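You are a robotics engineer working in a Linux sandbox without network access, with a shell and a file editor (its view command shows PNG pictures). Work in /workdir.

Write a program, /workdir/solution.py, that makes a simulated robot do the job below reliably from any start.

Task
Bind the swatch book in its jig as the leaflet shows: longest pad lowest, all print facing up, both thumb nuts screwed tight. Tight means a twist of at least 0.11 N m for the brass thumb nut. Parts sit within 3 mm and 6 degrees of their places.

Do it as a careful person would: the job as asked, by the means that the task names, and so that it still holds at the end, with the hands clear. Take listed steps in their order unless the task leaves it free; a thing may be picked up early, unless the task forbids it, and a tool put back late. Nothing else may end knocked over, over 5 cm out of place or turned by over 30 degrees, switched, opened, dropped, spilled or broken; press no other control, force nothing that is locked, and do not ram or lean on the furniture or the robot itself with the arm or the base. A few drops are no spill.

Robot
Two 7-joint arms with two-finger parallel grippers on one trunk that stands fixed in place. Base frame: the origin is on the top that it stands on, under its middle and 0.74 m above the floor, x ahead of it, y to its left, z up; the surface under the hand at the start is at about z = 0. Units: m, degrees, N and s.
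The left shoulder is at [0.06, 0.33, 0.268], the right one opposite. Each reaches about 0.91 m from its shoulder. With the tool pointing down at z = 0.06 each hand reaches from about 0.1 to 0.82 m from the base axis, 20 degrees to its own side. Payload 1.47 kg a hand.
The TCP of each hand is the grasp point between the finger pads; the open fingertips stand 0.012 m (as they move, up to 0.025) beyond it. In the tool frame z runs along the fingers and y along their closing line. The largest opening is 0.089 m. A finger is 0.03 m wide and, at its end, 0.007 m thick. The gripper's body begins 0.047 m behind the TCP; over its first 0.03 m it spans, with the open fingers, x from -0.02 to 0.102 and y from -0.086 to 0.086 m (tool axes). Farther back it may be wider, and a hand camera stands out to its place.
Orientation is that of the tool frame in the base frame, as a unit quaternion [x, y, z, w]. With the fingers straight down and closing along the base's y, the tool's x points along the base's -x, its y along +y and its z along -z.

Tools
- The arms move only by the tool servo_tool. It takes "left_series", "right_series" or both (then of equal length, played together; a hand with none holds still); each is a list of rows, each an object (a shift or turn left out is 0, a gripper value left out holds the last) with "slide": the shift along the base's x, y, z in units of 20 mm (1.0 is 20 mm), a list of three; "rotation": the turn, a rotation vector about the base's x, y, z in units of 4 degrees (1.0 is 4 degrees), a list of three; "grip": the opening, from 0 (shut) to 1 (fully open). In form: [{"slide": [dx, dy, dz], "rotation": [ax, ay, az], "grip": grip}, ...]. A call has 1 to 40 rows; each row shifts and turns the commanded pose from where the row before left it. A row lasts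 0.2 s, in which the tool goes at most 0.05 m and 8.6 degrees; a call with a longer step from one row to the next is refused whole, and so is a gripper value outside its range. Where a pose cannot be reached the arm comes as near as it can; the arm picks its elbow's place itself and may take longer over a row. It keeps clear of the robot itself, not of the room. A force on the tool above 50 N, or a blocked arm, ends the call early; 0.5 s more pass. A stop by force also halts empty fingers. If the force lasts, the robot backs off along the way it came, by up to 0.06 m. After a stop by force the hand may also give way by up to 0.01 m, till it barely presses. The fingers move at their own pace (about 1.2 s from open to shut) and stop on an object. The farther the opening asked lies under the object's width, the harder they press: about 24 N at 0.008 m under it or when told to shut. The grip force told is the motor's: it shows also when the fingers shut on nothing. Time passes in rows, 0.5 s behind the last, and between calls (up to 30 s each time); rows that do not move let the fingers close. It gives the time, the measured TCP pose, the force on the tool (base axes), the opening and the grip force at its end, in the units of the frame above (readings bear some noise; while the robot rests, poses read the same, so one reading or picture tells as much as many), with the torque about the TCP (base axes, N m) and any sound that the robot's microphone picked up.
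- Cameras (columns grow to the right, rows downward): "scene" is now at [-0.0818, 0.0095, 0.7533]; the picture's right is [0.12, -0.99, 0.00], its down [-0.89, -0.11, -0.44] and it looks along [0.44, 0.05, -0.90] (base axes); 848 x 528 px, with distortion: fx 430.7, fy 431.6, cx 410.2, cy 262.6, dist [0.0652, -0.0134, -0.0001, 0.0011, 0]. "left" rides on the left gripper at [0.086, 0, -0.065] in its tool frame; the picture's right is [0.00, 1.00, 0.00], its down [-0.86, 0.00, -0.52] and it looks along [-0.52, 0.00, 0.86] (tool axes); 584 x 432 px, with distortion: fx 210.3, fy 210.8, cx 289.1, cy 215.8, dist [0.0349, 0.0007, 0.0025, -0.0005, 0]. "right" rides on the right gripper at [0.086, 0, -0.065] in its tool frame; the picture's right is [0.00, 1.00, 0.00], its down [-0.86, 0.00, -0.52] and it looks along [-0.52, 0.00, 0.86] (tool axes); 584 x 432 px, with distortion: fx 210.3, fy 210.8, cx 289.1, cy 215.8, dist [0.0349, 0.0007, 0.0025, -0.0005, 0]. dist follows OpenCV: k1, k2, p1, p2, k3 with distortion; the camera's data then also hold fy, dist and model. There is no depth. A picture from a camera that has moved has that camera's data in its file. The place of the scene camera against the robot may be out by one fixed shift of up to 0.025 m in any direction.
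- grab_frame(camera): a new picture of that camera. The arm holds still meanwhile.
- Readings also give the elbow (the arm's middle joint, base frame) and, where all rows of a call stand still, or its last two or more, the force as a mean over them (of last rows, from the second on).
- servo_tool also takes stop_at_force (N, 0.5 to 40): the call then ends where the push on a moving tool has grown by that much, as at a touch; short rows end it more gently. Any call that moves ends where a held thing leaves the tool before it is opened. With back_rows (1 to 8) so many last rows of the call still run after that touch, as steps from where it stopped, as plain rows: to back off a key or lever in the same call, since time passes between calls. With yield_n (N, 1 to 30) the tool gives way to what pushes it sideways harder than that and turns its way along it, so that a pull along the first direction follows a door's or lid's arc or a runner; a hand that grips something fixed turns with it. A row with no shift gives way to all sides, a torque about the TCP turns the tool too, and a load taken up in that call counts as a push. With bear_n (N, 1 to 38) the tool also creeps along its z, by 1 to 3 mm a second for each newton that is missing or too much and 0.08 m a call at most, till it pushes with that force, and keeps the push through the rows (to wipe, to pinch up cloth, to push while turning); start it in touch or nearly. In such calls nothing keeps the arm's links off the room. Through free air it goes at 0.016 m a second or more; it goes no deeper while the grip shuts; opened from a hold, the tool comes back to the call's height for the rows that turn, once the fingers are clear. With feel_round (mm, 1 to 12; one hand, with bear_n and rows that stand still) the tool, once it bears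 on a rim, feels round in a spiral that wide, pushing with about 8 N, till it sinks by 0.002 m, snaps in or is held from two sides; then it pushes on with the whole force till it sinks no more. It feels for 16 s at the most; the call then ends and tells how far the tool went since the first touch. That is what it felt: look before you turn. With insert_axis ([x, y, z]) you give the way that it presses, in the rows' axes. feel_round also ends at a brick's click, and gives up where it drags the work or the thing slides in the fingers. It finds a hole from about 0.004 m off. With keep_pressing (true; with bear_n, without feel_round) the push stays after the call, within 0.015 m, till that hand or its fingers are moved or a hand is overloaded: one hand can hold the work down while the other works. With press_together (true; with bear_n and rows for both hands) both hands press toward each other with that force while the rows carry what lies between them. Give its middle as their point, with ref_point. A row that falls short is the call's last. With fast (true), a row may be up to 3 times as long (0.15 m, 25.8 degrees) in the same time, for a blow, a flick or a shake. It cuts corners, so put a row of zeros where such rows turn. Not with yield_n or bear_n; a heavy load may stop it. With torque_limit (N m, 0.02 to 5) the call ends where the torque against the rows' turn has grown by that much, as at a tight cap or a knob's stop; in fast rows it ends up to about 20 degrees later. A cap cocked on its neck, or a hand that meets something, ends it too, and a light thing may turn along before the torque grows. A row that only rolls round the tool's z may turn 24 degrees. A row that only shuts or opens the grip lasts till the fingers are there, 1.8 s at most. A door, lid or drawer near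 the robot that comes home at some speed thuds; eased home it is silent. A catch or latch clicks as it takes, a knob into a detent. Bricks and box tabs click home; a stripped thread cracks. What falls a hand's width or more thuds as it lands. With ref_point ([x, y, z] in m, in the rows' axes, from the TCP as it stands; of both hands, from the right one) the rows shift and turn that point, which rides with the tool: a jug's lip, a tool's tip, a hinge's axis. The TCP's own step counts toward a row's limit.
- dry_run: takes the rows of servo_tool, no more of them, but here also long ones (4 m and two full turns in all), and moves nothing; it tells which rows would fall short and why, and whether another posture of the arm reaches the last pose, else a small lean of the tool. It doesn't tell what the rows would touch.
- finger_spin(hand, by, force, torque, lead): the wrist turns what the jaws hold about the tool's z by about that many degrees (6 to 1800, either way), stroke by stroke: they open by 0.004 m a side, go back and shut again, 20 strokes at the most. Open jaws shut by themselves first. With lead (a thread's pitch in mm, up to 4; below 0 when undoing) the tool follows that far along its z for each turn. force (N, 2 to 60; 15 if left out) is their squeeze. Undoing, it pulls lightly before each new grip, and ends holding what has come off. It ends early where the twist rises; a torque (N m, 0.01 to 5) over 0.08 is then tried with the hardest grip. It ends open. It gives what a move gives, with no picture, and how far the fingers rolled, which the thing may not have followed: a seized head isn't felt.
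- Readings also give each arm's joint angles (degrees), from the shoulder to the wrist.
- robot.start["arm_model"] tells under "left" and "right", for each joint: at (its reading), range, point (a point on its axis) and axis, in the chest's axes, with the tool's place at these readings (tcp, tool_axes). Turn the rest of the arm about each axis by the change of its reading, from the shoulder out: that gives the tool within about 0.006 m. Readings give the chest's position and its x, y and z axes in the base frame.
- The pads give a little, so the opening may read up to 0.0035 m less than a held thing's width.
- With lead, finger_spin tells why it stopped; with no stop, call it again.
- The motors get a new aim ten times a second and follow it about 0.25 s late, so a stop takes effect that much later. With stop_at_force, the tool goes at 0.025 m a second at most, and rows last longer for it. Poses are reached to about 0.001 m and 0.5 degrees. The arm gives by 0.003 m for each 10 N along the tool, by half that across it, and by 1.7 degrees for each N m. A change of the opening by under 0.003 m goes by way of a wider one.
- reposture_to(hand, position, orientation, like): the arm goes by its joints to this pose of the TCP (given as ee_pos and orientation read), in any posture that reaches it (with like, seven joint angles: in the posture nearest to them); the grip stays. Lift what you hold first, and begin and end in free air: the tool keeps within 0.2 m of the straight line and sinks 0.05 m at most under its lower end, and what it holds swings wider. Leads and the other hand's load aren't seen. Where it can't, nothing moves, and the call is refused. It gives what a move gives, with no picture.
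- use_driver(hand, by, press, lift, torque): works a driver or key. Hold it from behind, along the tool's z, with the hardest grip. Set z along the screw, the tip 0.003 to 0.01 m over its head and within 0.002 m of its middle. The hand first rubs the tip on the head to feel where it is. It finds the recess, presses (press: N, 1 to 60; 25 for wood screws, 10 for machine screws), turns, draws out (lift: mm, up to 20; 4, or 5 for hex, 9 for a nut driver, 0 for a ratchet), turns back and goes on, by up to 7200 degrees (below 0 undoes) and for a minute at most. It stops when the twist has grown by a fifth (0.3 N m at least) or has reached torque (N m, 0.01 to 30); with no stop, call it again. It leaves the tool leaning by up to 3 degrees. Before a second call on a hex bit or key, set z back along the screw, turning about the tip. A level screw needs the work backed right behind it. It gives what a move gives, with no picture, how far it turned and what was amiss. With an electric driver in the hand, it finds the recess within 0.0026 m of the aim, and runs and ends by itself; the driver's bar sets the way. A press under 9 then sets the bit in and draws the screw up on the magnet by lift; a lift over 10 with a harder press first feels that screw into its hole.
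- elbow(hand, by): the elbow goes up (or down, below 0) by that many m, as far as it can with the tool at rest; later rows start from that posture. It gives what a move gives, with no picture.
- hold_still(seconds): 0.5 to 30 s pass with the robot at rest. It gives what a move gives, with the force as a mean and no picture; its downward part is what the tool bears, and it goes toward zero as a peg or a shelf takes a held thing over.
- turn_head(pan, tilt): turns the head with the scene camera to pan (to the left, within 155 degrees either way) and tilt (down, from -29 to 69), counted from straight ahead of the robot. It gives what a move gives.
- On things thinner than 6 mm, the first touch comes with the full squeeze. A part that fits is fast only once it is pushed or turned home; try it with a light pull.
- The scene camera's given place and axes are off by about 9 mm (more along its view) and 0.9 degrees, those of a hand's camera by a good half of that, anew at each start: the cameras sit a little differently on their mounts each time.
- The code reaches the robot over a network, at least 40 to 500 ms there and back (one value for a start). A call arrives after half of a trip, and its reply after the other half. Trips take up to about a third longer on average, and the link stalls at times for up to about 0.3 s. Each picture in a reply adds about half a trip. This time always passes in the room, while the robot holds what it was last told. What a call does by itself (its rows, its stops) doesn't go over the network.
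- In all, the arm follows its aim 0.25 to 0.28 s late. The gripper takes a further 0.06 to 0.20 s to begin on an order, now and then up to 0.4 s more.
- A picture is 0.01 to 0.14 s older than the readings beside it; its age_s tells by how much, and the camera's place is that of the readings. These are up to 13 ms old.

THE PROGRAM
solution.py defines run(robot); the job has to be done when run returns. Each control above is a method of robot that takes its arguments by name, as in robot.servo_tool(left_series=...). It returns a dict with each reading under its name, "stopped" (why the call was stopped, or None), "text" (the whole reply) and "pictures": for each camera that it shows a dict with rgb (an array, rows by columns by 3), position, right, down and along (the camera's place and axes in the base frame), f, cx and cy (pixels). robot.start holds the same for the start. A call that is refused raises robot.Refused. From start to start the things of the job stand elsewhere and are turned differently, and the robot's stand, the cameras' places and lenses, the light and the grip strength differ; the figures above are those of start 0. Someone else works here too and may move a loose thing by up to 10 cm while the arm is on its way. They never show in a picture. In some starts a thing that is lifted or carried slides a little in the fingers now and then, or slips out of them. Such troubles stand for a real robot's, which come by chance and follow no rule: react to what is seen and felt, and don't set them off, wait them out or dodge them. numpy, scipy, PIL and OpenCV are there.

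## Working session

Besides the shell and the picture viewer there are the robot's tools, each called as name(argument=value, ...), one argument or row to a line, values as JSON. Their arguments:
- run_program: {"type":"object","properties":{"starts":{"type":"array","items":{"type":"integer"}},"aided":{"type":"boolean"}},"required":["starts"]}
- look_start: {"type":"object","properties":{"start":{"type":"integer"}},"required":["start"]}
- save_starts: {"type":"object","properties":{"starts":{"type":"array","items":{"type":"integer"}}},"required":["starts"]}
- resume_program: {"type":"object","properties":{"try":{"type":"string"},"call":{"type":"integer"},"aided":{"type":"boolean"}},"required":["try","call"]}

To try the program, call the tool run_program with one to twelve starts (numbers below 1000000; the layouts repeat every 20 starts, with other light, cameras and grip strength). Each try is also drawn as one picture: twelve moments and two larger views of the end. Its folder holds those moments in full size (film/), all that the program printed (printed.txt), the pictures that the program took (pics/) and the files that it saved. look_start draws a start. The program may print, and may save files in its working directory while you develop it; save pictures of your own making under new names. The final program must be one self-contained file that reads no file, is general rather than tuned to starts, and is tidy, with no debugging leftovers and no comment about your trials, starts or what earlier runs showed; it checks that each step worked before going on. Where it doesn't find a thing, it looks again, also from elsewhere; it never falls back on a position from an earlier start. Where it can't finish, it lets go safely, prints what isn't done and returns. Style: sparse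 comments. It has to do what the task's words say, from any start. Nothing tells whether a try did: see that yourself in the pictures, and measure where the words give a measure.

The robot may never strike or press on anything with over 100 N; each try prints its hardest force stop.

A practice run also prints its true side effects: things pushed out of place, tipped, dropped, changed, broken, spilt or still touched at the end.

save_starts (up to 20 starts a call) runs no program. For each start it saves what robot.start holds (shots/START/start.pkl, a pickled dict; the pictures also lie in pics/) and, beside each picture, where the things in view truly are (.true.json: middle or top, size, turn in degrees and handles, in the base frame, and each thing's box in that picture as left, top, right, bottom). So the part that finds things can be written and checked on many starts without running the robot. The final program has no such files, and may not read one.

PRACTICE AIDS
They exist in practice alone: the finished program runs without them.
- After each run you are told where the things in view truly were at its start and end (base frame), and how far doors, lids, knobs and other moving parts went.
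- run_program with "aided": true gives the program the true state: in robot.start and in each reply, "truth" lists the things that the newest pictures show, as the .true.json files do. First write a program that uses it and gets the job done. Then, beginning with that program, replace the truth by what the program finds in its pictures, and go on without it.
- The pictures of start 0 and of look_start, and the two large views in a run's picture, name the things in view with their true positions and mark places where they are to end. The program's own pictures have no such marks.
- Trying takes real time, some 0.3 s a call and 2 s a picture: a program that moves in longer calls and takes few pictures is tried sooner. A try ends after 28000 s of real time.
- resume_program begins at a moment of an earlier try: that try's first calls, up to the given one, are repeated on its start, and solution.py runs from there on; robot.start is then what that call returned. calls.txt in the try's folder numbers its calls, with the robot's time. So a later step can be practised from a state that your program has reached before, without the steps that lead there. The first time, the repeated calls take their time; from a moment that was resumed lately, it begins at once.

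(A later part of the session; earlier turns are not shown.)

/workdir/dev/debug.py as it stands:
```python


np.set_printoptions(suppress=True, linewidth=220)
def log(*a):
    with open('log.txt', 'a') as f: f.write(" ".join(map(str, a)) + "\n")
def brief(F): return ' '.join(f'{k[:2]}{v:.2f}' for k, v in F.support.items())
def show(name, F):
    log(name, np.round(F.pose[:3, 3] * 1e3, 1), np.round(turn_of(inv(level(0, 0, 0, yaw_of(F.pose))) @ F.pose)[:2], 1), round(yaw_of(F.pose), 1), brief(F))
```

View /workdir/v/a.png

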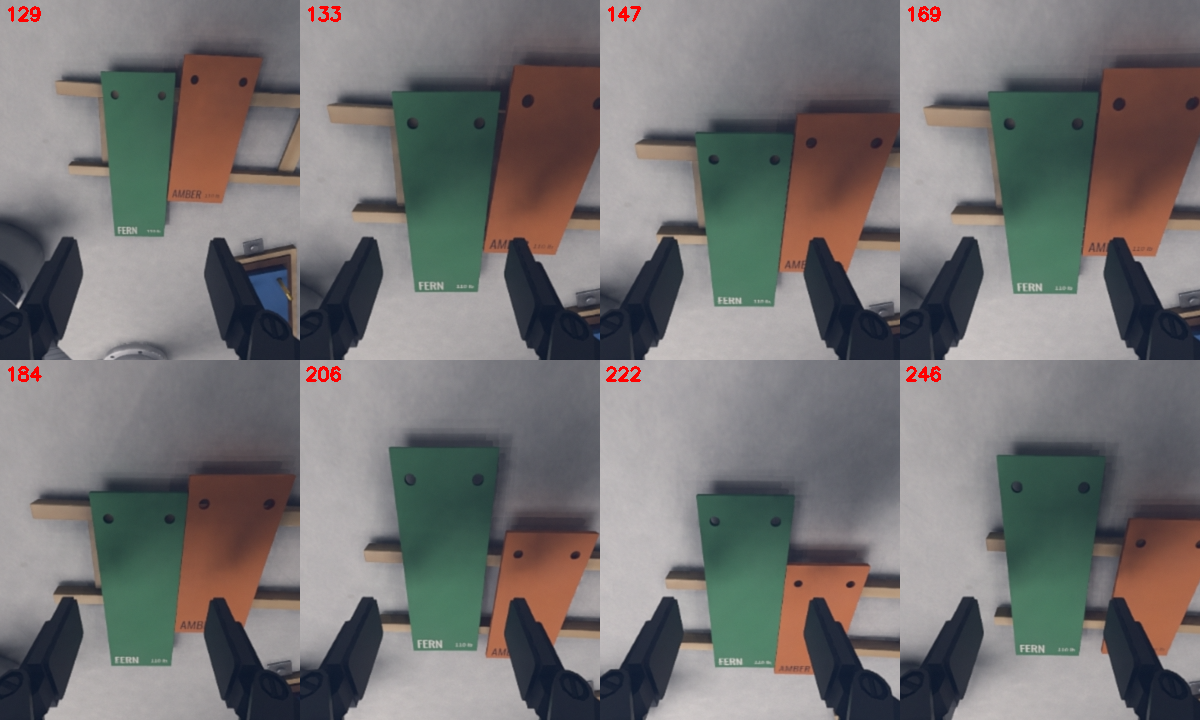

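```bash
cd /workdir; md5sum solution.py dev/final_a.py; wc -l src/*; cat build.sh; ls runs | tail -20
```

```text
ee7b47909bd10f8d37455d2e24b5c5a4  solution.py
ee7b47909bd10f8d37455d2e24b5c5a4  dev/final_a.py
  435 src/1_vision.py
  192 src/2_arm.py
  988 src/3_job.py
 1615 total
#!/bin/bash
# build.sh [final|extra.py]
cd /workdir
if [ "$1" = final ]; then cat src/*.py | grep -v '#D$' > solution.py; else cat src/*.py dev/debug.py $1 > solution.py; fi
python3 -c "import solution"
045_start37
046_start21
046_start23
046_start37
046_start6
047_start21
047_start34
047_start8
048_start44
048_start45
048_start46
048_start47
048_start48
048_start49
048_start50
048_start51
048_start52
048_start53
048_start54
048_start55
```

```bash
cd /workdir; sed -n 1,420p src/3_job.py
```

```text
class Setback(Exception):
    """A step did not work."""


class Lost(Setback):
    """A thing is nowhere to be seen."""


LOOK_HEIGHT, LOOK_LIMIT = 0.13, 0.50
NEAREST = 0.22  # closer to its base, an arm may run out of elbow travel on its way down
FINE = [10, 6, 4, 2.5, 2, 1.5]
PRINTED = 0.035
PITCH, THREAD_LENGTH = 0.8, 4.6  # mm
SNUG, TIGHT = 0.14, 0.18  # N m
# The jig's parts in the back cover's frame: from x, to x, half width, height.
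TABS, BOARD, FENCE = (-0.239, 0.06, 0.014, 0.005), (-0.215, 0.037, 0.049, 0.008), (-0.207, 0.03, 0.041, BACK_COVER_TOP)
BITE, GIVE = 0.006, 0.0025  # how far the fingertips go below a plate's top, and may press on what is under it
TAPER = 0.16  # how much thicker a finger gets, for its length
CLOSING = (WIDTH, 0.066, 0.073)  # openings that the fingers pass as they close on a plate


def lying(plate, xy, yaw, z):
    return level(*xy, z, yaw) @ pose(-middle_of(plate))


def along(yaw, wanted):
    """The direction of a line that is nearer to the wanted one."""
    return wanted + wrap(2 * (yaw - wanted)) / 2


def turned(T, point, turn=(0, 0, 0), shift=(0, 0, 0)):
    """A pose turned about one of its own points, and shifted, in its own axes."""
    return T @ pose(np.add(point, shift), turn) @ pose(-np.asarray(point))


def fit_plate(views, plate, start, slack, reaches=FINE, fingers=np.inf):
    """The head's upper edge can pass for its lower one, so a fit that misses the holes is tried again further ahead."""
    edges_of = lambda view, T, reach: plate_edges(view, T, plate, reach, fingers=fingers)
    fits = [fit(views, edges_of, start, slack, reaches)]
    if fits[0].support.get('side', 0) > 0.6 > fits[0].support.get('holes', 1):
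        ahead = [fits[0].pose @ pose((share * plate.thickness, 0, 0)) for share in (0.45, 0.8)]
        fits += [fit(views, edges_of, T, slack, FINE[3:]) for T in [start] + ahead]
    return max(fits, key=full_merit)


def fit_upright(views, edges_of, start, slack=0.003, rise=1e-5, reaches=FINE[1:]):
    return fit(views, edges_of, start, [slack, slack, rise, 0.01, 0.01, 0.01], reaches)


def merit(found, marks='holes'):
    outline = [found.support.get(group, 0) for group in ('side', 'head', 'tail') if group != marks]
    return max(outline[0], np.mean(outline)) + found.support.get(marks, 0)


def full_merit(found):
    return merit(found) + 0.5 * found.support.get('head', 0)


def best_of(fits, score, enough):
    """The first fit that scores enough, else the best one."""
    best = None
    for found in fits:
        best = found if best is None or score(found) > score(best) else best
        if score(best) >= enough:
            break
    return best


def grasp_of(T, x):
    """The tool's pose for gripping across a plate at x, with the camera towards its holes."""
    spot = T @ pose((x, 0, 0))
    if tilt_of(T) < 3:
        spot = level(*spot[:3, 3], yaw_of(T))
    return spot @ pose((0, 0, finger_length(WIDTH) - BITE)) @ FLIP


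def clutter(view, points, plate=None):
    """For each point, how much it shows something other than bare table or that plate."""
    pixels = view.project(points).reshape(-1, *points.shape[-2:-1], 2)
    other = 1 - sample(view.likeness(plate), pixels) if plate else 1
    seen = view.shows(pixels) & (sample(view.clear, pixels) > 0)
    return np.where(seen, ramp(sample(view.hsv[1], pixels), 0.14, 0.26) * other, 0.5)


def grid(x, y, step=0.004):
    """Points that fill a rectangle in the plane z = 0."""
    spans = [np.linspace(low, high, round((high - low) / step) + 1) for low, high in (x, y)]
    return np.array([[*point, 0] for point in product(*spans)])


SHUT_TIPS = grid((-0.017, 0.017), (-0.009, 0.009))


def face_of(plate, margin=0.0):
    half = WIDTH / 2 + margin
    return grid((HOLE_INSET - plate.length - margin, HOLE_INSET + margin), (-half, half), 0.003)


def beside(T, near, far):
    """Points just over the table where the fingers come down, from near to far beside the tool."""
    spots = product((-1, 1), np.linspace(-0.02, 0.02, 9), np.linspace(near, far, 5))
    return apply(level(*T[:2, 3], 0.006, yaw_of(T)), [[x, side * y, 0] for side, x, y in spots])


Slide = namedtuple('Slide', 'spot shift by_edge')


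def alike(a, b):
    same_way = abs(wrap(bearing(a.shift) - bearing(b.shift))) < 25
    return same_way and a.by_edge == b.by_edge and abs(a.spot[2, 3] - b.spot[2, 3]) < 0.005


def stands(nut):
    return nut[2, 2] > 0.95 and nut[2, 3] < NUT_HEIGHT / 2 + 0.0045


def can_tip(held):
    """Whether raising the camera's side of the hand turns the nut in it towards upright and leaves it low."""
    return bool(held[0, 2] + held[2, 2] > 0.7 and held[0, 3] < -0.004)


class Job:
    def __init__(self, robot):
        self.robot = robot
        self.arms = [Arm(robot, 'left'), Arm(robot, 'right')]
        self.views, self.lookouts = [], 0
        self.jigs, self.hints, self.balked, self.slides = {}, {}, [], []
        self.bound, self.fastened, self.tight = [], set(), set()
        self.screwers = {}
        self.carried = None

    @property
    def stack(self):
        return sum(plate.thickness for plate in self.bound)

    @property
    def jig(self):
        return next(iter(self.jigs.values()))

    @property
    def post_tips(self):
        return apply(self.jig, [[0, side * HOLE_SIDE, POST_LENGTH] for side in (-1, 1)])

    # Getting about and finding things

    def other(self, arm):
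        return self.arms[arm is self.arms[0]]

    def go(self, arm, target, **options):
        self.other(arm).park()
        if arm.parked or abs(arm.joints[2]) > 35:
            azimuth = np.clip(bearing(target[:2, 3] - arm.base), -45, 45)
            arm.unfold(azimuth, 0.33, 0.24, np.clip(arm.roll(target), -160, 160))
        return arm.travel(target, **options)

    def hands_for(self, xy, yaw):
        return sorted(self.arms, key=lambda arm: arm.effort(upright(xy, 0, yaw)))

    def look_at(self, arm, xy, yaw, z=LOOK_HEIGHT, grip=OPEN):
        self.go(arm, upright(clear_of_robot([min(xy[0], LOOK_LIMIT), xy[1]]), z, yaw), grip=grip)
        return arm.look()

    def look_around(self):
        """New pictures of the table by the head and both hands, each time from another place."""
        x, y, yaw = [(0.33, 0.29, 90), (0.30, 0.10, 90), (0.30, 0.52, 90), (0.36, 0.20, 10)][self.lookouts % 4]
        self.lookouts += 1
        for arm in self.arms:
            arm.park()
        self.views = [View(self.robot.grab_frame(camera='scene')['pictures']['scene'])]
        for arm in self.arms:
            self.views.append(self.look_at(arm, (x, y * arm.sign), yaw, 0.30, WIDE))

    def search(self, name, sight, examine):
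        """Examines the sightings of a thing, the best first, and looks around anew till one is confirmed."""
        for lap in range(5):
            if lap or not self.views:
                self.look_around()
            sightings = sorted((s for view in self.views for s in sight(view)), key=lambda s: -s.score)
            if name in self.hints:
                sightings.insert(0, self.hints.pop(name))
            tried = []
            for seen in sightings:
                if len(tried) < 4 and 0.03 < seen.xy[0] < 0.66 and all(distance(seen.xy, xy) > 0.04 for xy in tried):
                    tried.append(seen.xy)
                    log(name, 'lap', lap, round(seen.score, 2), np.round(seen.xy, 3), round(seen.yaw))  #D
                    found = examine(seen)
                    if found:
                        return found
        raise Lost(f'the {name} was not found')

    def attempt(self, step, *arguments, tries=9):
        for remaining in reversed(range(tries)):
            try:
                return step(*arguments)
            except (Setback, self.robot.Refused) as trouble:
                print(f'Setback: {trouble}')
                log(f'SETBACK {trouble}')  #D
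                self.let_go()
                if not remaining or isinstance(trouble, Lost):
                    raise Setback(str(trouble))

    def let_go(self):
        """Puts what a hand still carries back where it came from, and lifts the hands clear."""
        for arm in self.arms:
            arm.stand_up()
        if self.carried:
            (arm, grasp, opening), self.carried = self.carried, None
            if arm.gap > 0.008:
                self.go(arm, backed(grasp, 0.04))
                arm.move(grasp, step=0.003, stop_at_force=4)
            arm.grip(opening)
        for arm in self.arms:
            if arm.aim[2, 3] < TRAVEL_HEIGHT - 0.01:
                arm.rise()

    def check_hold(self, arm, name, width):
        if arm.gap < width - 0.005:
            (_, _, opening), self.carried = self.carried, None
            self.hints[name] = Sighting(1, arm.pose[:2, 3], yaw_of(arm.pose))
            arm.grip(opening)
            raise Setback(f'the {name} slipped out of the fingers')

    # The jig

    def find_jig(self):
        sight = lambda view: sight_plates(view, BACK_COVER, BACK_COVER_TOP)
        [jig] = self.search('back cover', sight, self.examine_jig)
        for arm in reversed(self.arms):
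            guesses = [turned(jig, middle_of(BACK_COVER), (0, 0, turn)) for turn in (0, 180, 3, 183)]
            if not any(self.calibrate(arm, guess) for guess in guesses):
                raise Setback(f'the {arm.side} camera could not measure the posts')
            jig = self.jigs[arm]

    def jigs_in(self, view, xy):
        """The back cover near a place, either way round."""
        fits = [fit([view], jig_edges, lying(BACK_COVER, seen.xy, seen.yaw + turn, BACK_COVER_TOP),
                    [0.008, 0.008, 1e-4, 0.05, 0.05, 3], FINE[:4])
                for seen in sight_plates(view, BACK_COVER, BACK_COVER_TOP)[:2] if distance(seen.xy, xy) < 0.06
                for turn in (0, 180)]
        for found in fits: show('  jig?', found)  #D
        return [found for found in fits if found.support.get('side', 0) > 0.5]

    def examine_jig(self, seen):
        fits = self.jigs_in(self.look_at(self.arms[1], seen.xy, along(seen.yaw, 90), 0.15), seen.xy)
        fits = [found for found in fits if found.support.get('posts', 0) > 0.1]
        return fits and [max(fits, key=lambda found: found.support['posts']).pose]

    def calibrate(self, arm, jig):
        """Measures the posts and how the hand's camera sits on its mount, from five places; tells whether it could."""
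        views = []
        for back, z, turn in ((0.07, 0.15, 0), (0.04, 0.12, -80), (-0.01, 0.09, 0), (0.04, 0.085, 0), (0.08, 0.085, 0)):
            yaw = yaw_of(jig) + turn
            views.append(self.look_at(arm, jig[:2, 3] - back * heading(yaw), yaw, z))
            if len(views) == 1:
                poses = [found.pose for found in self.jigs_in(views[0], apply(jig, middle_of(BACK_COVER)))]
                jig = next((T for T in poses if distance(T[:, 3], jig[:, 3]) < 0.06), jig)
        found = fit(views, jig_edges, jig, [0.008, 0.008, 1e-4, 0.05, 0.05, 3], [20, 14] + FINE, calibrate=True)
        show('jig ' + arm.side, found); log('  mount', np.round(found.mount[:3, 3] * 1e3, 2), np.round(turn_of(found.mount), 2))  #D
        if min(found.support.get(group, 0) for group in ('side', 'head', 'posts')) > 0.55:
            arm.mount, self.jigs[arm] = found.mount, found.pose
        return arm in self.jigs

    def track_posts(self, arm, view):
        """The book has some play in the jig."""
        found = fit_upright([view], both_posts_edges, self.jigs[arm], 0.001, reaches=FINE[2:])
        log('  posts', np.round((inv(self.jigs[arm]) @ found.pose)[:2, 3] * 1e3, 2), brief(found))  #D
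        if found.support.get('posts', 0) > 0.75:
            shift = pose((inv(self.jigs[arm]) @ found.pose)[:3, 3] * [1, 1, 0])
            self.jigs = {hand: jig @ shift for hand, jig in self.jigs.items()}

    def off_jig(self, xy):
        """The shortest way from the jig's outline to a place, in the jig's axes."""
        x, y, _ = apply(inv(self.jig), [*xy[:2], 0])
        return np.array([x - np.clip(x, *BOARD[:2]), y - np.clip(y, -BOARD[2], BOARD[2])])

    def ground(self, points):
        """The height of the jig or the book under these points."""
        x, y, _ = apply(inv(self.jig), points).T
        ground = np.zeros_like(x)
        for start, end, half, height in (TABS, BOARD, FENCE):
            ground[(x > start) & (x < end) & (abs(y) < half)] = height
        for plate in self.bound:
            over = (abs(x - middle_of(plate)[0]) < plate.length / 2 + 0.002) & (abs(y) < WIDTH / 2 + 0.002)
            ground[over] += plate.thickness
        for side in (-1, 1):
            radius, height = (0.01, self.stack + NUT_HEIGHT) if side in self.fastened else (0.0045, POST_LENGTH)
            ground[np.hypot(x, y - side * HOLE_SIDE) < radius] = BACK_COVER_TOP + height
        return ground

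    def lack(self, points):
        """How much higher these points would have to be to clear the table, the jig and the book."""
        return (self.ground(points) - points[:, 2]).max()

    # Pads and cover

    def on_posts(self, plate, T):
        error = inv(self.jig) @ T
        below_tips = error[2, 3] - plate.thickness < POST_LENGTH - 0.003
        return below_tips and np.linalg.norm(error[:2, 3]) < 0.004 and abs(yaw_of(error)) < 5

    def find_plate(self, plate):
        sight = lambda view: sight_plates(view, plate, REST_TOP + plate.thickness)
        return self.search(plate.name, sight, lambda seen: self.examine_plate(plate, seen))

    def plate_in(self, views, plate, xy):
        """The fit of a plate near a place; it may lie flat, or aslant on other things."""
        def starts():
            for view in views:
                for seen in [s for s in sight_plates(view, plate, top) if distance(s.xy, xy) < 0.2][:1]:
                    yield [lying(plate, seen.xy, seen.yaw + turn, top) for turn in (0, 180)]
                    yield poses_from_corners(view, plate, seen.outline)
            for seen in [s for s in sight_plates(views[0], plate, 0.03) if distance(s.xy, xy) < 0.2][:1]:
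                flats = [lying(plate, seen.xy, seen.yaw + turn, 0.03) for turn in (0, 180)]
                for tilt in ((0, 0, 0), (25, 0, 0), (-25, 0, 0), (0, -15, 0), (0, 15, 0)):
                    yield [turned(flat, middle_of(plate), tilt) for flat in flats]

        top = REST_TOP + plate.thickness
        slack = [0.008, 0.008, 0.015, 10, 10, 3]
        score = lambda found: self.worth(plate, found)
        found = best_of((max((fit_plate(views, plate, start, slack, [14] + FINE) for start in group), key=score)
                         for group in starts() if group), score, 1.7)
        if found: show(f'  hover{len(views)}', found)  #D
        return found and self.settle(views, plate, found)

    def leaning(self, plate, T, margin):
        """How a plate at that place would rest on the jig and the book, if its rim of that width does not bear."""
        middle, inner = middle_of(plate), face_of(plate, -margin)
        flat = lying(plate, apply(T, middle)[:2], yaw_of(T), plate.thickness)
        points = np.vstack([inner, corners_of(plate)]) - middle + [0, 0, 1]
        dx, dy, height = linprog([0, 0, 1], -points, -np.r_[self.ground(apply(flat, inner)), [0] * 4], bounds=(-1, 1)).x
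        return turned(flat, middle, np.degrees(np.arctan([dy, -dx, 0])), (0, 0, height))

    def settle(self, views, plate, found):
        """Shadows bias a free fit, so one that rests on something is preferred where it is as good."""
        middle = apply(found.pose, middle_of(plate))
        starts = [lying(plate, middle[:2], yaw_of(found.pose), z + plate.thickness) for z in (0, REST_TOP)]
        fits = [fit_plate(views, plate, T, [0.003, 0.003, 1e-4, 0.1, 0.1, 2], FINE[1:]) for T in starts
                if tilt_of(found.pose) < 12 and abs(T[2, 3] - middle[2]) < 0.007
                and self.lack(apply(T, face_of(plate, -0.005))) < 0]
        if merit(found) < 1.6 and self.ground(apply(found.pose, face_of(plate))).any():
            starts = [self.leaning(plate, found.pose, margin) for margin in (0.002, 0.008)]
            fits += [fit_plate(views, plate, T, [0.003, 0.003, 0.001, 2, 1, 2], FINE[1:]) for T in starts]
        for flat in fits: show('   flat', flat)  #D
        return max(fits + [found], key=lambda one: full_merit(one) - 0.1 * (one is found))

    def worth(self, plate, found):
        return merit(found, 'head' if self.on_posts(plate, found.pose) else 'holes') * (-0.004 < found.pose[2, 3] < 0.1)

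    def examine_plate(self, plate, seen):
        """Measures a plate from above, and also from the side unless it plainly lies flat."""
        for z in (LOOK_HEIGHT, LOOK_HEIGHT, 0.17, 0.11):
            yaw = along(seen.yaw, yaw_of(self.jig))
            arm = self.hands_for(seen.xy, yaw)[0]
            view = self.look_at(arm, seen.xy, yaw, z)
            near = [s for s in sight_plates(view, plate, REST_TOP + plate.thickness) if distance(s.xy, seen.xy) < 0.2]
            if not near or near[0].xy[0] > 0.6:
                return None
            centred, seen = distance(near[0].xy, arm.pose[:, 3]) < 0.08, near[0]
            found = self.plate_in([view], plate, seen.xy)
            if self.worth(plate, found) < 1.6 or tilt_of(found.pose) > 2:
                if not centred and distance(clear_of_robot(seen.xy), arm.pose[:, 3]) > 0.04 and seen.xy[0] < LOOK_LIMIT:
                    continue
                aside = 0.06 * heading(yaw - 90) * (1 if arm.pose[0, 3] < 0.4 else -1)
                found = self.plate_in([view, self.look_at(arm, arm.pose[:2, 3] + aside, yaw, z)], plate, seen.xy)
            if self.worth(plate, found) > 1.3:
                self.hints[plate.name] = Sighting(1, apply(found.pose, middle_of(plate))[:2], yaw_of(found.pose))
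                return arm, found.pose, view

    def slide(self, arm, name, spot, shift, by_edge=False):
        """Slides a thing with shut fingertips on its top or behind its edge, leaning them close to the arm's base."""
        point, yaw = spot[:3, 3], yaw_of(spot)
        log('  push' if by_edge else '  slide', name, np.round(point, 3), np.round(shift, 3))  #D
        self.go(arm, upright(clear_of_robot(point), LOOK_HEIGHT, yaw), grip=SHUT)
        axis = np.array([*heading(yaw), 0]) * -np.sign(heading(yaw + 90) @ (point[:2] - arm.base))
        for lean in (0, 25, 35, 45):
            touch = backed(pose(point, lean * axis) @ upright((0, 0), 0, yaw), finger_length(0))
            way = [raised(backed(touch, 0.05), 0.02), raised(touch, 0.04)]
            if arm.reaches(*way, touch, pose((*shift, 0)) @ touch):
                break
        else:
            raise Setback(f'the {name} is out of reach')
        arm.move(*way)
        if not by_edge:
            arm.move(raised(touch, -0.007), step=0.0025, stop_at_force=2.5)
            pressed = raised(arm.aim, -0.0012)
            arm.move(pressed, pose((*shift, 0)) @ pressed, step=0.003, **({} if lean else {'bear_n': 5}))
        elif arm.move(touch, step=0.004, stop_at_force=4):
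            arm.move(pose((*shift, 0)) @ touch, step=0.003, stop_at_force=9)
        log('  dragged', lean, np.round(arm.pose[:3, 3] - touch[:3, 3], 3), arm.force)  #D
        arm.move(raised(backed(arm.aim, 0.02), 0.035))
        self.hints[name] = Sighting(1, point[:2] + shift, yaw)
        self.balked = []

    def draw_out(self, arm, plate, T, view, shift):
        """Slides a plate along the rails of its rest, or first a plate that is in its way."""
        middle, length = apply(T, middle_of(plate)), np.linalg.norm(shift)
        for other in PLATES[len(self.bound):]:
            for seen in sight_plates(view, other, middle[2])[:other != plate]:
                ahead, aside = (seen.xy - middle[:2]) @ shift / length, (seen.xy - middle[:2]) @ T[:2, 0]
                lacking = length + WIDTH + 0.024 - ahead
                if seen.score > 0.4 and ahead > 0.03 and abs(aside) < 0.1 and lacking > 0.004:
                    arm, T, view = self.find_plate(other)
                    return self.draw_out(arm, other, T, view, shift / length * (lacking + 0.006))
        self.slide(arm, plate.name, T @ pose(middle_of(plate)), shift)

    def things(self, view, points, plate):
        """Which of these points lie on something other than the table, the jig and that plate."""
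        return (clutter(view, points, plate).ravel() > 0.6) & (self.ground(points) == 0)

    def ways_out(self, plate, T, view):
        """Shifts of a plate with their costs, low where it ends on bare table, in reach and with room to grip it."""
        face, inner = apply(T, face_of(plate, 0.003)), apply(T, face_of(plate, -0.002))
        low = face[:, 2] - plate.thickness < REST_TOP - 0.003
        to_posts = (self.post_tips[:, None] - inner[inner[:, 2] < self.post_tips[0, 2] - 0.002]).reshape(-1, 3)[:, :2]
        face[:, 2] = REST_TOP / 2
        middle = apply(T, middle_of(plate))
        room = beside(level(*middle, yaw_of(T)), 0.03, 0.05)
        for length, angle in product((0.025, 0.04, 0.06, 0.085, 0.11, 0.14, 0.18), range(0, 360, 10)):
```

```bash
cd /workdir; sed -n 420,720p src/3_job.py
```

```text
        for length, angle in product((0.025, 0.04, 0.06, 0.085, 0.11, 0.14, 0.18), range(0, 360, 10)):
            shift = np.array([*(length * heading(yaw_of(T) + angle)), 0])
            sweep = [face + share * shift for share in np.linspace(0, 1, 9)]
            over_jig = [np.mean(self.ground(points) > 0) for points in sweep]
            if max(over_jig) < over_jig[0] + 0.04:
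                struck = np.mean([min(1, np.sum(self.things(view, points, plate) & low) / 4) for points in sweep[1:]])
                ahead, aside = (to_posts @ heading(yaw_of(T) + angle + turn) for turn in (0, 90))
                caught = np.any((ahead > 0) & (ahead < length) & (abs(aside) < 0.003))
                stuck = int(over_jig[-1] > 0 or self.ground(room + shift).any()) + 2 * caught
                remote = distance(middle + shift, clear_of_robot(middle + shift)) + max(0, middle[0] + shift[0] - 0.48)
                crowding = clutter(view, room + shift, plate).mean() + clutter(view, sweep[-1], plate).mean()
                yield length + (0.15 + 2 * length) * struck + 0.5 * stuck + 4 * remote + 0.4 * crowding, shift[:2]

    def on_top(self, plate, T):
        """Where shut fingertips get a hold on a plate: in its middle, or as high up its slope as they have room."""
        face, middle = apply(T, face_of(plate)), apply(T, middle_of(plate))
        choices = [(np.inf, level(*middle, yaw_of(T)))]
        for point in face:
            spot = level(*point, yaw_of(T))
            spot[2, 3] = face[(abs(apply(inv(spot), face)[:, :2]) < [0.015, 0.007]).all(1), 2].max()
            if self.lack(apply(spot, SHUT_TIPS)) < -0.001:
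                choices.append((0.06 * distance(point, middle) - spot[2, 3], spot))
        return min(choices, key=lambda choice: choice[0])[1]

    def behind(self, plate, T, view, shift):
        """Where shut fingertips get behind an edge of a plate so that it goes that way without turning, if anywhere."""
        skew = wrap(4 * (bearing(shift) - yaw_of(T))) / 4
        frame = level(*apply(T, middle_of(plate))[:2], 0, bearing(shift) - skew)
        x, y, z = apply(inv(frame) @ T, face_of(plate)).T
        line = x.min() * np.tan(np.radians(skew))
        start = (x - TAPER * z).min() - 0.011 - plate.thickness * np.sin(np.radians(tilt_of(T)))
        for aside in line + np.array([0, 0.006, -0.006, 0.012, -0.012]) if abs(skew) < 25 else ():
            spot = level(*apply(frame, [start, aside, REST_TOP / 2]), along(yaw_of(frame) + 90, 45))
            lane = np.vstack([apply(spot, SHUT_TIPS) + [*(share * shift), 0] for share in np.linspace(0, 1, 12)])
            spot[2, 3] = max(self.ground(lane).max(), NUT_HEIGHT * (self.things(view, lane, plate).sum() > 3)) + 0.0008
            met = y[(abs(y - aside) < 0.015) & (x < x.min() + 0.005) & (z > spot[2, 3] + 0.002)]
            if len(met) and met.min() - 0.002 < line < met.max() + 0.002:
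                return spot

    def push_out(self, arm, plate, T, view):
        """Slides a fallen plate into the open: best by an edge, and not again in a way that has not done it."""
        top, choices = self.on_top(plate, T), []
        dragging = 0.1 + 0.01 * tilt_of(T) + 0.12 * sum(not old.by_edge for old in self.slides)
        for cost, shift in self.ways_out(plate, T, view):
            edge = self.behind(plate, T, view, shift)
            choices.append((cost + dragging, Slide(top, shift, False)))
            if edge is not None:
                slanting = abs(wrap(2 * (bearing(shift) - yaw_of(edge) - 90))) / 2 * (edge[2, 3] > 0.002)
                cramped = distance(edge[:, 3], clear_of_robot(edge[:, 3]))
                choices.append((cost + 0.006 * slanting + 2 * cramped, Slide(edge, shift, True)))
        if not choices:
            raise Setback(f'the {plate.name} is hemmed in')
        _, slide = min(choices, key=lambda choice: choice[0] + 0.2 * sum(alike(choice[1], old) for old in self.slides))
        log('  cost', round(_, 2))  #D
        self.slides.append(slide)
        self.slide(arm, plate.name, *slide)
        self.hints[plate.name] = Sighting(1, apply(T, middle_of(plate))[:2] + slide.shift, yaw_of(T))

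    def plate_grasps(self, plate, T, view):
        """The grasps that have room for the fingers, the one nearest to the plate's middle first."""
        T = raised(T, max(0, plate.thickness - apply(T, corners_of(plate))[:, 2].min()))
        nuts = [seen for seen in self.loose_nuts(view) if seen.score > 0.6]
        choices = []
        for offset in np.arange(-0.024, 0.061, 0.012):
            x = middle_of(plate)[0] + offset
            grasp = grasp_of(T, x)
            body = apply(grasp, [[0, side * 0.086, -0.04] for side in (-1, 1)])
            grasp = raised(grasp, max(0, self.lack(body) + 0.001, self.lack(fingertips(grasp, *CLOSING)) - GIVE))
            tips = fingertips(grasp, *CLOSING)
            bite = -apply(inv(T), fingertips(grasp, WIDTH))[:, 2].mean()
            spare = np.clip(-self.lack(tips) - REST_TOP, 0, 0.004) * (tilt_of(T) > 8)
            low = grasp[2, 3] < finger_length(WIDTH) + 0.008
            crowding = low * clutter(view, beside(grasp, 0.033, 0.046), plate).mean()
            crowding += any(distance(tip, nut.xy) < 0.011 for tip, nut in product(tips, nuts))
            holds = bite > 0.0045 and bite - max(0, self.lack(tips)) > min(plate.thickness - 0.0007, 0.003)
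            untried = all(distance(grasp[:, 3], other[:, 3]) > 0.02 for other in self.balked)
            if -0.088 < x < -0.026 and holds and untried:
                choices.append((abs(offset) + 10 * (BITE - bite) + 0.3 * crowding, backed(grasp, -spare)))
        return [grasp for _, grasp in sorted(choices, key=lambda choice: choice[0])]

    def grasp_for(self, arm, plate, T, view):
        grasps = self.plate_grasps(plate, T, view)[:3]
        return next((grasp for grasp in grasps if arm.reaches(*arm.route(backed(grasp, 0.035)), grasp)), None)

    def pick_plate(self, nearer, plate, T, view):
        """Grips a plate and gives the hand and the plate's pose in it, or nothing where it first had to be slid."""
        arm, farther, hover = nearer, self.other(nearer), None
        if tilt_of(T) > 15 and distance(T[:, 3], farther.base) < 0.65 and self.plate_grasps(plate, T, view):
            if self.grasp_for(nearer, plate, T, view) is None:
                arm = farther
                self.look_at(arm, apply(T, middle_of(plate)), yaw_of(T))
        for _ in range(4):
            grasp = self.grasp_for(arm, plate, T, view)
            if grasp is None:
                return self.free_plate(nearer, plate, T, view)
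            if hover is not None and distance(backed(grasp, 0.035)[:, 3], hover[:, 3]) < 0.014:
                break
            hover = backed(grasp, 0.035)
            arm.travel(hover, grip=OPEN)
            views = [arm.look()]
            found = self.settle(views, plate, fit_plate(views, plate, T, [0.003, 0.003, 0.004, 3, 3, 2], [16] + FINE))
            show('  low', found)  #D
            if merit(found) < 1.15:
                raise Setback(f'the {plate.name} has moved')
            T = found.pose
        arm.move(backed(grasp, 0.03), backed(grasp, 0.018))
        arm.move(grasp, step=0.004, stop_at_force=5)
        if not arm.stopped and arm.pose[2, 3] > grasp[2, 3] + 0.0008:
            arm.move(grasp, stop_at_force=5)
        gripped = arm.pose[2, 3] < grasp[2, 3] + 0.0025
        if not gripped and not arm.stopped and distance(grasp[:, 3], arm.base) < NEAREST:
            arm.move(backed(grasp, 0.035))
            return self.free_plate(arm, plate, T, view)
        for opening in (0.6, 0.5):
            if gripped:
                arm.grip(opening)
                gripped = abs(arm.gap - WIDTH) < 0.0035
        log('  grip', np.round((inv(grasp) @ arm.pose)[:3, 3] * 1e3, 1), arm.gap, arm.force)  #D
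        if not gripped:
            self.balked.append(grasp)
            arm.grip(OPEN)
            arm.move(backed(grasp, 0.035))
            raise Setback(f'the {plate.name} was not gripped')
        self.carried, self.balked, self.slides = (arm, grasp, OPEN), [], []
        held = inv(arm.pose) @ T
        if tilt_of(T) > 3:
            top = max(corners_of(plate), key=lambda corner: apply(T, corner)[2])
            arm.move(level(*apply(T, top), yaw_of(T)) @ pose(-top) @ inv(held), step=0.01)
        return arm, held

    def free_plate(self, arm, plate, T, view):
        middle = apply(T, middle_of(plate))
        offset = middle[:2] - arm.base
        on_rest = tilt_of(T) < 8 and middle[2] - plate.thickness > REST_TOP - 0.005 and self.off_jig(middle).any()
        if on_rest and np.linalg.norm(offset) < NEAREST + 0.01:
            outward = T[:2, 1] * np.sign(T[:2, 1] @ offset)
            needed = np.sqrt(NEAREST ** 2 - min(0.2, abs(T[:2, 0] @ offset)) ** 2) - outward @ offset
            self.draw_out(arm, plate, T, view, outward * np.clip(needed, 0.02, 0.1))
        else:
            self.push_out(arm, plate, T, view)

    def in_hand(self, arm, plate, held):
        """Measures how the plate sits in the fingers now."""
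        view = arm.look()
        self.check_hold(arm, plate.name, WIDTH)
        between = inv(held)[:3, 3] * [1, 0, 0]
        starts = (turned(arm.pose @ held, between, (0, pitch, 0), (slide, 0, 0))
                  for slide, pitch in [(0, 0), (0.008, 0), (-0.008, 0), (0, 10), (0, -10), (0, 22), (0, -22)])
        slack = [0.006, 0.002, 0.006, 1.5, 6, 1]
        found = best_of((fit_plate([view], plate, T, slack, [24, 16] + FINE, between[0]) for T in starts), merit, 1.45)
        now = inv(arm.pose) @ found.pose
        log('  held', np.round((FLIP @ now @ pose(between))[:3, 3] * 1e3, 1), np.round(turn_of(FLIP @ now), 1), 'off', np.round((inv(self.jigs[arm]) @ found.pose)[:3, 3] * 1e3, 1), brief(found), arm.gap)  #D
        if merit(found) < 1.15 or tilt_of(now) > 15:
            raise Setback(f'the {plate.name} sits badly in the fingers')
        return now

    def print_up(self, arm, plate, T, view):
        """Whether a plate's print is up; unless that is plain, the camera takes a closer look."""
        if lettering(view, T, plate) > 1.6 * PRINTED:
            return True
        tail, yaw = apply(T, [HOLE_INSET - plate.length, 0, 0]), along(yaw_of(T), yaw_of(arm.aim))
        view = self.look_at(arm, tail[:2] - 0.03 * heading(yaw), yaw, TRAVEL_HEIGHT, WIDE)
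        return lettering(view, T, plate) > PRINTED

    def turn_over(self, plate, giver, held):
        """Shows a plate's underside to the other hand, which takes it over unless that side is the blank one."""
        taker, x = self.other(giver), inv(held)[0, 3]
        for arm, short in ((giver, 0.016), (taker, 0.06)):
            arm.lay_level(short, 0.06 + plate.length + x)
            self.check_hold(giver, plate.name, WIDTH)
        taker.grip(OPEN)
        view, underside = taker.look(), giver.pose @ held @ pose((0, 0, -plate.thickness)) @ FLIP
        found = fit_plate([view], plate, underside, [0.006, 0.003, 0.004, 2, 4, 2], [16] + FINE, x)
        show('  under', found); log('   ', np.round((inv(underside) @ found.pose)[:3, 3] * 1e3, 1), np.round(turn_of(inv(underside) @ found.pose), 1))  #D
        holder, contrast = giver, lettering(view, found.pose, plate)
        if merit(found) < 1.15 or not contrast:
            raise Setback(f'the underside of the {plate.name} was not seen')
        if contrast > PRINTED:
            x = apply(inv(found.pose), giver.pose[:3, 3])[0] + (0.035 if x < -0.05 else -0.035)
            grasp = found.pose @ pose((x, 0, finger_length(WIDTH) - BITE)) @ FLIP
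            if taker.move(backed(grasp, 0.025)) and taker.move(grasp, step=0.004, stop_at_force=5):
                taker.grip(0.5)
            log('  taken', np.round((inv(grasp) @ taker.pose)[:3, 3] * 1e3, 1), taker.gap, taker.force, giver.gap)  #D
            if abs(taker.gap - WIDTH) > 0.0035:
                taker.grip(OPEN)
                raise Setback(f'the {plate.name} was not handed over')
            holder, origin, held = taker, self.carried[1] @ held, inv(taker.pose) @ found.pose
            self.carried = taker, origin @ inv(held), OPEN
            giver.grip(OPEN)
        self.other(holder).park()
        holder.stand_up()
        return holder, held

    def thread(self, arm, plate, held):
        """Carries a plate over the posts, lowers it down them and lets go."""
        at = lambda height: raised(self.jigs[arm], height + plate.thickness) @ inv(held)
        height = lambda: (inv(self.jigs[arm]) @ arm.pose @ held)[2, 3] - plate.thickness
        landing = self.stack + BITE - plate.thickness - 0.0005
        for _ in range(4):
            arm.move(*arm.route(at(POST_LENGTH + 0.03)))
            held = self.in_hand(arm, plate, held)
            if arm.stopped or not all(arm.move(at(POST_LENGTH + above)) for above in (0.014, 0.01)):
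                continue
            held = self.in_hand(arm, plate, held)
            if not all(arm.move(at(POST_LENGTH + above)) for above in (0.006, 0.003)):
                self.check_hold(arm, plate.name, WIDTH)
                continue
            arm.move(at(landing), step=0.002, stop_at_force=3.5)
            for _ in range(3):
                log('  down to', round(height() * 1e3, 1), round((height() - self.stack) * 1e3, 1), arm.force)  #D
                self.check_hold(arm, plate.name, WIDTH)
                if height() < landing + 0.0015:
                    break
                arm.move(*spiral(arm.aim, 0.001), at(landing), step=0.002, stop_at_force=5)
            slack = [1e-5, 0.002, 0.003, 1.5, 4, 1]
            found = fit_plate([arm.look()], plate, arm.pose @ held, slack, [16] + FINE, inv(held)[0, 3])
            self.check_hold(arm, plate.name, WIDTH)
            log('  lowered', np.round((inv(self.jigs[arm]) @ found.pose)[:3, 3] * 1e3, 1), brief(found))  #D
            if found.support.get('side', 0) > 0.55 and self.on_posts(plate, found.pose):
                log('  release at', round((height() - self.stack) * 1e3, 1), arm.force)  #D
                self.carried = None
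                return arm.grip(OPEN)
        raise Setback(f'the {plate.name} did not go onto the posts')

    def bind(self, plate):
        for _ in range(12):
            arm, T, view = self.find_plate(plate)
            if self.on_posts(plate, T):
                break
            right_way_up = self.print_up(arm, plate, T, view)
            picked = self.pick_plate(arm, plate, T, view)
            if picked:
                arm, held = picked if right_way_up else self.turn_over(plate, *picked)
                self.thread(arm, plate, held)
                break
        else:
            raise Setback(f'the {plate.name} could not be got at')
        self.seat(arm, plate)
        self.bound.append(plate)

    def press_home(self, arm, place):
        """Works a plate down the posts with the fingertips; tells whether it is felt to lie on the stack."""
        touch = upright(apply(place, [-0.021, 0, 0]), place[2, 3] + finger_length(0), yaw_of(place))
        arm.move(raised(touch, TRAVEL_HEIGHT - touch[2, 3]), grip=SHUT)
        arm.grip(SHUT)
        for lap in range(4):
            wiggle, force = (spiral(arm.aim, 0.002), 12) if lap else ([], 5)
            arm.move(*wiggle, raised(touch, -0.003), step=0.003, stop_at_force=force)
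            log('  pressed to', round((arm.pose[2, 3] - touch[2, 3]) * 1e3, 1), arm.force)  #D
            if arm.pose[2, 3] < touch[2, 3] + 0.0012:
                break
        home = arm.pose[2, 3] < touch[2, 3] + 0.0012
        arm.rise()
        return home

    def seat(self, arm, plate):
        """Checks that the plate lies flat and straight on the stack, and puts that right."""
        middle, felt = middle_of(plate), False
        self.hints[plate.name] = Sighting(1, apply(self.jig, middle)[:2], yaw_of(self.jig))
        for remaining in (3, 2, 1, 0):
            view = self.look_at(arm, apply(self.jigs[arm], middle), yaw_of(self.jigs[arm]), TRAVEL_HEIGHT)
            self.track_posts(arm, view)
            place = raised(self.jigs[arm], self.stack + plate.thickness)
            found = fit_plate([view], plate, place, [0.003, 0.003, 0.006, 1.5, 3, 2], [16] + FINE)
            if merit(found, 'head') < 1.3:
                found = self.plate_in([view], plate, apply(place, middle)) or found
            log('  seat', np.round((inv(place) @ found.pose)[:3, 3] * 1e3, 1), np.round(turn_of(inv(place) @ found.pose), 1), brief(found))  #D
            if merit(found, 'head') < 1.1 or not self.on_posts(plate, found.pose):
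                break
            error = inv(place) @ found.pose
            if not felt and (error[2, 3] > 0.0025 or plate == PLATES[-1]):
                felt = self.press_home(arm, place)
            elif abs(yaw_of(error)) * plate.length > 0.16 and remaining:
                self.square(arm, place, middle[0], 0.004)
            elif self.print_up(arm, plate, found.pose, view):
                return
            else:
                raise Lost(f'no print is to be seen on the {plate.name}')
        raise Setback(f'the {plate.name} is not seated on the stack')

    def square(self, arm, top, x, depth):
        """Squeezes the sides of the stack, so deep under its top, to line the plates up."""
        grasp = top @ pose((x, 0, finger_length(WIDTH) - depth)) @ FLIP
        self.go(arm, raised(grasp, depth + 0.008), grip=OPEN)
        if arm.move(grasp, step=0.004, stop_at_force=5):
            arm.grip(0.6)
            arm.grip(OPEN)
        arm.rise()

    def square_book(self):
        arm = next((arm for arm in self.arms if not arm.parked), self.arms[0])
        self.square(arm, raised(self.jigs[arm], self.stack), -0.05, self.stack - 0.001)

    # Thumb nuts

    def loose_nuts(self, view):
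        belief = lambda xy: (1 - 0.5 * ramp(xy[0], 0.5, 0.6)) * (1 if self.off_jig(xy).any() else 0.6)
        return [seen._replace(score=seen.score * belief(seen.xy)) for seen in sight_nuts(view)
                if all(distance(ray_to(view, seen, tip[2])[0], tip) > 0.007 for tip in self.post_tips)]

    def nut_places(self, views):
```

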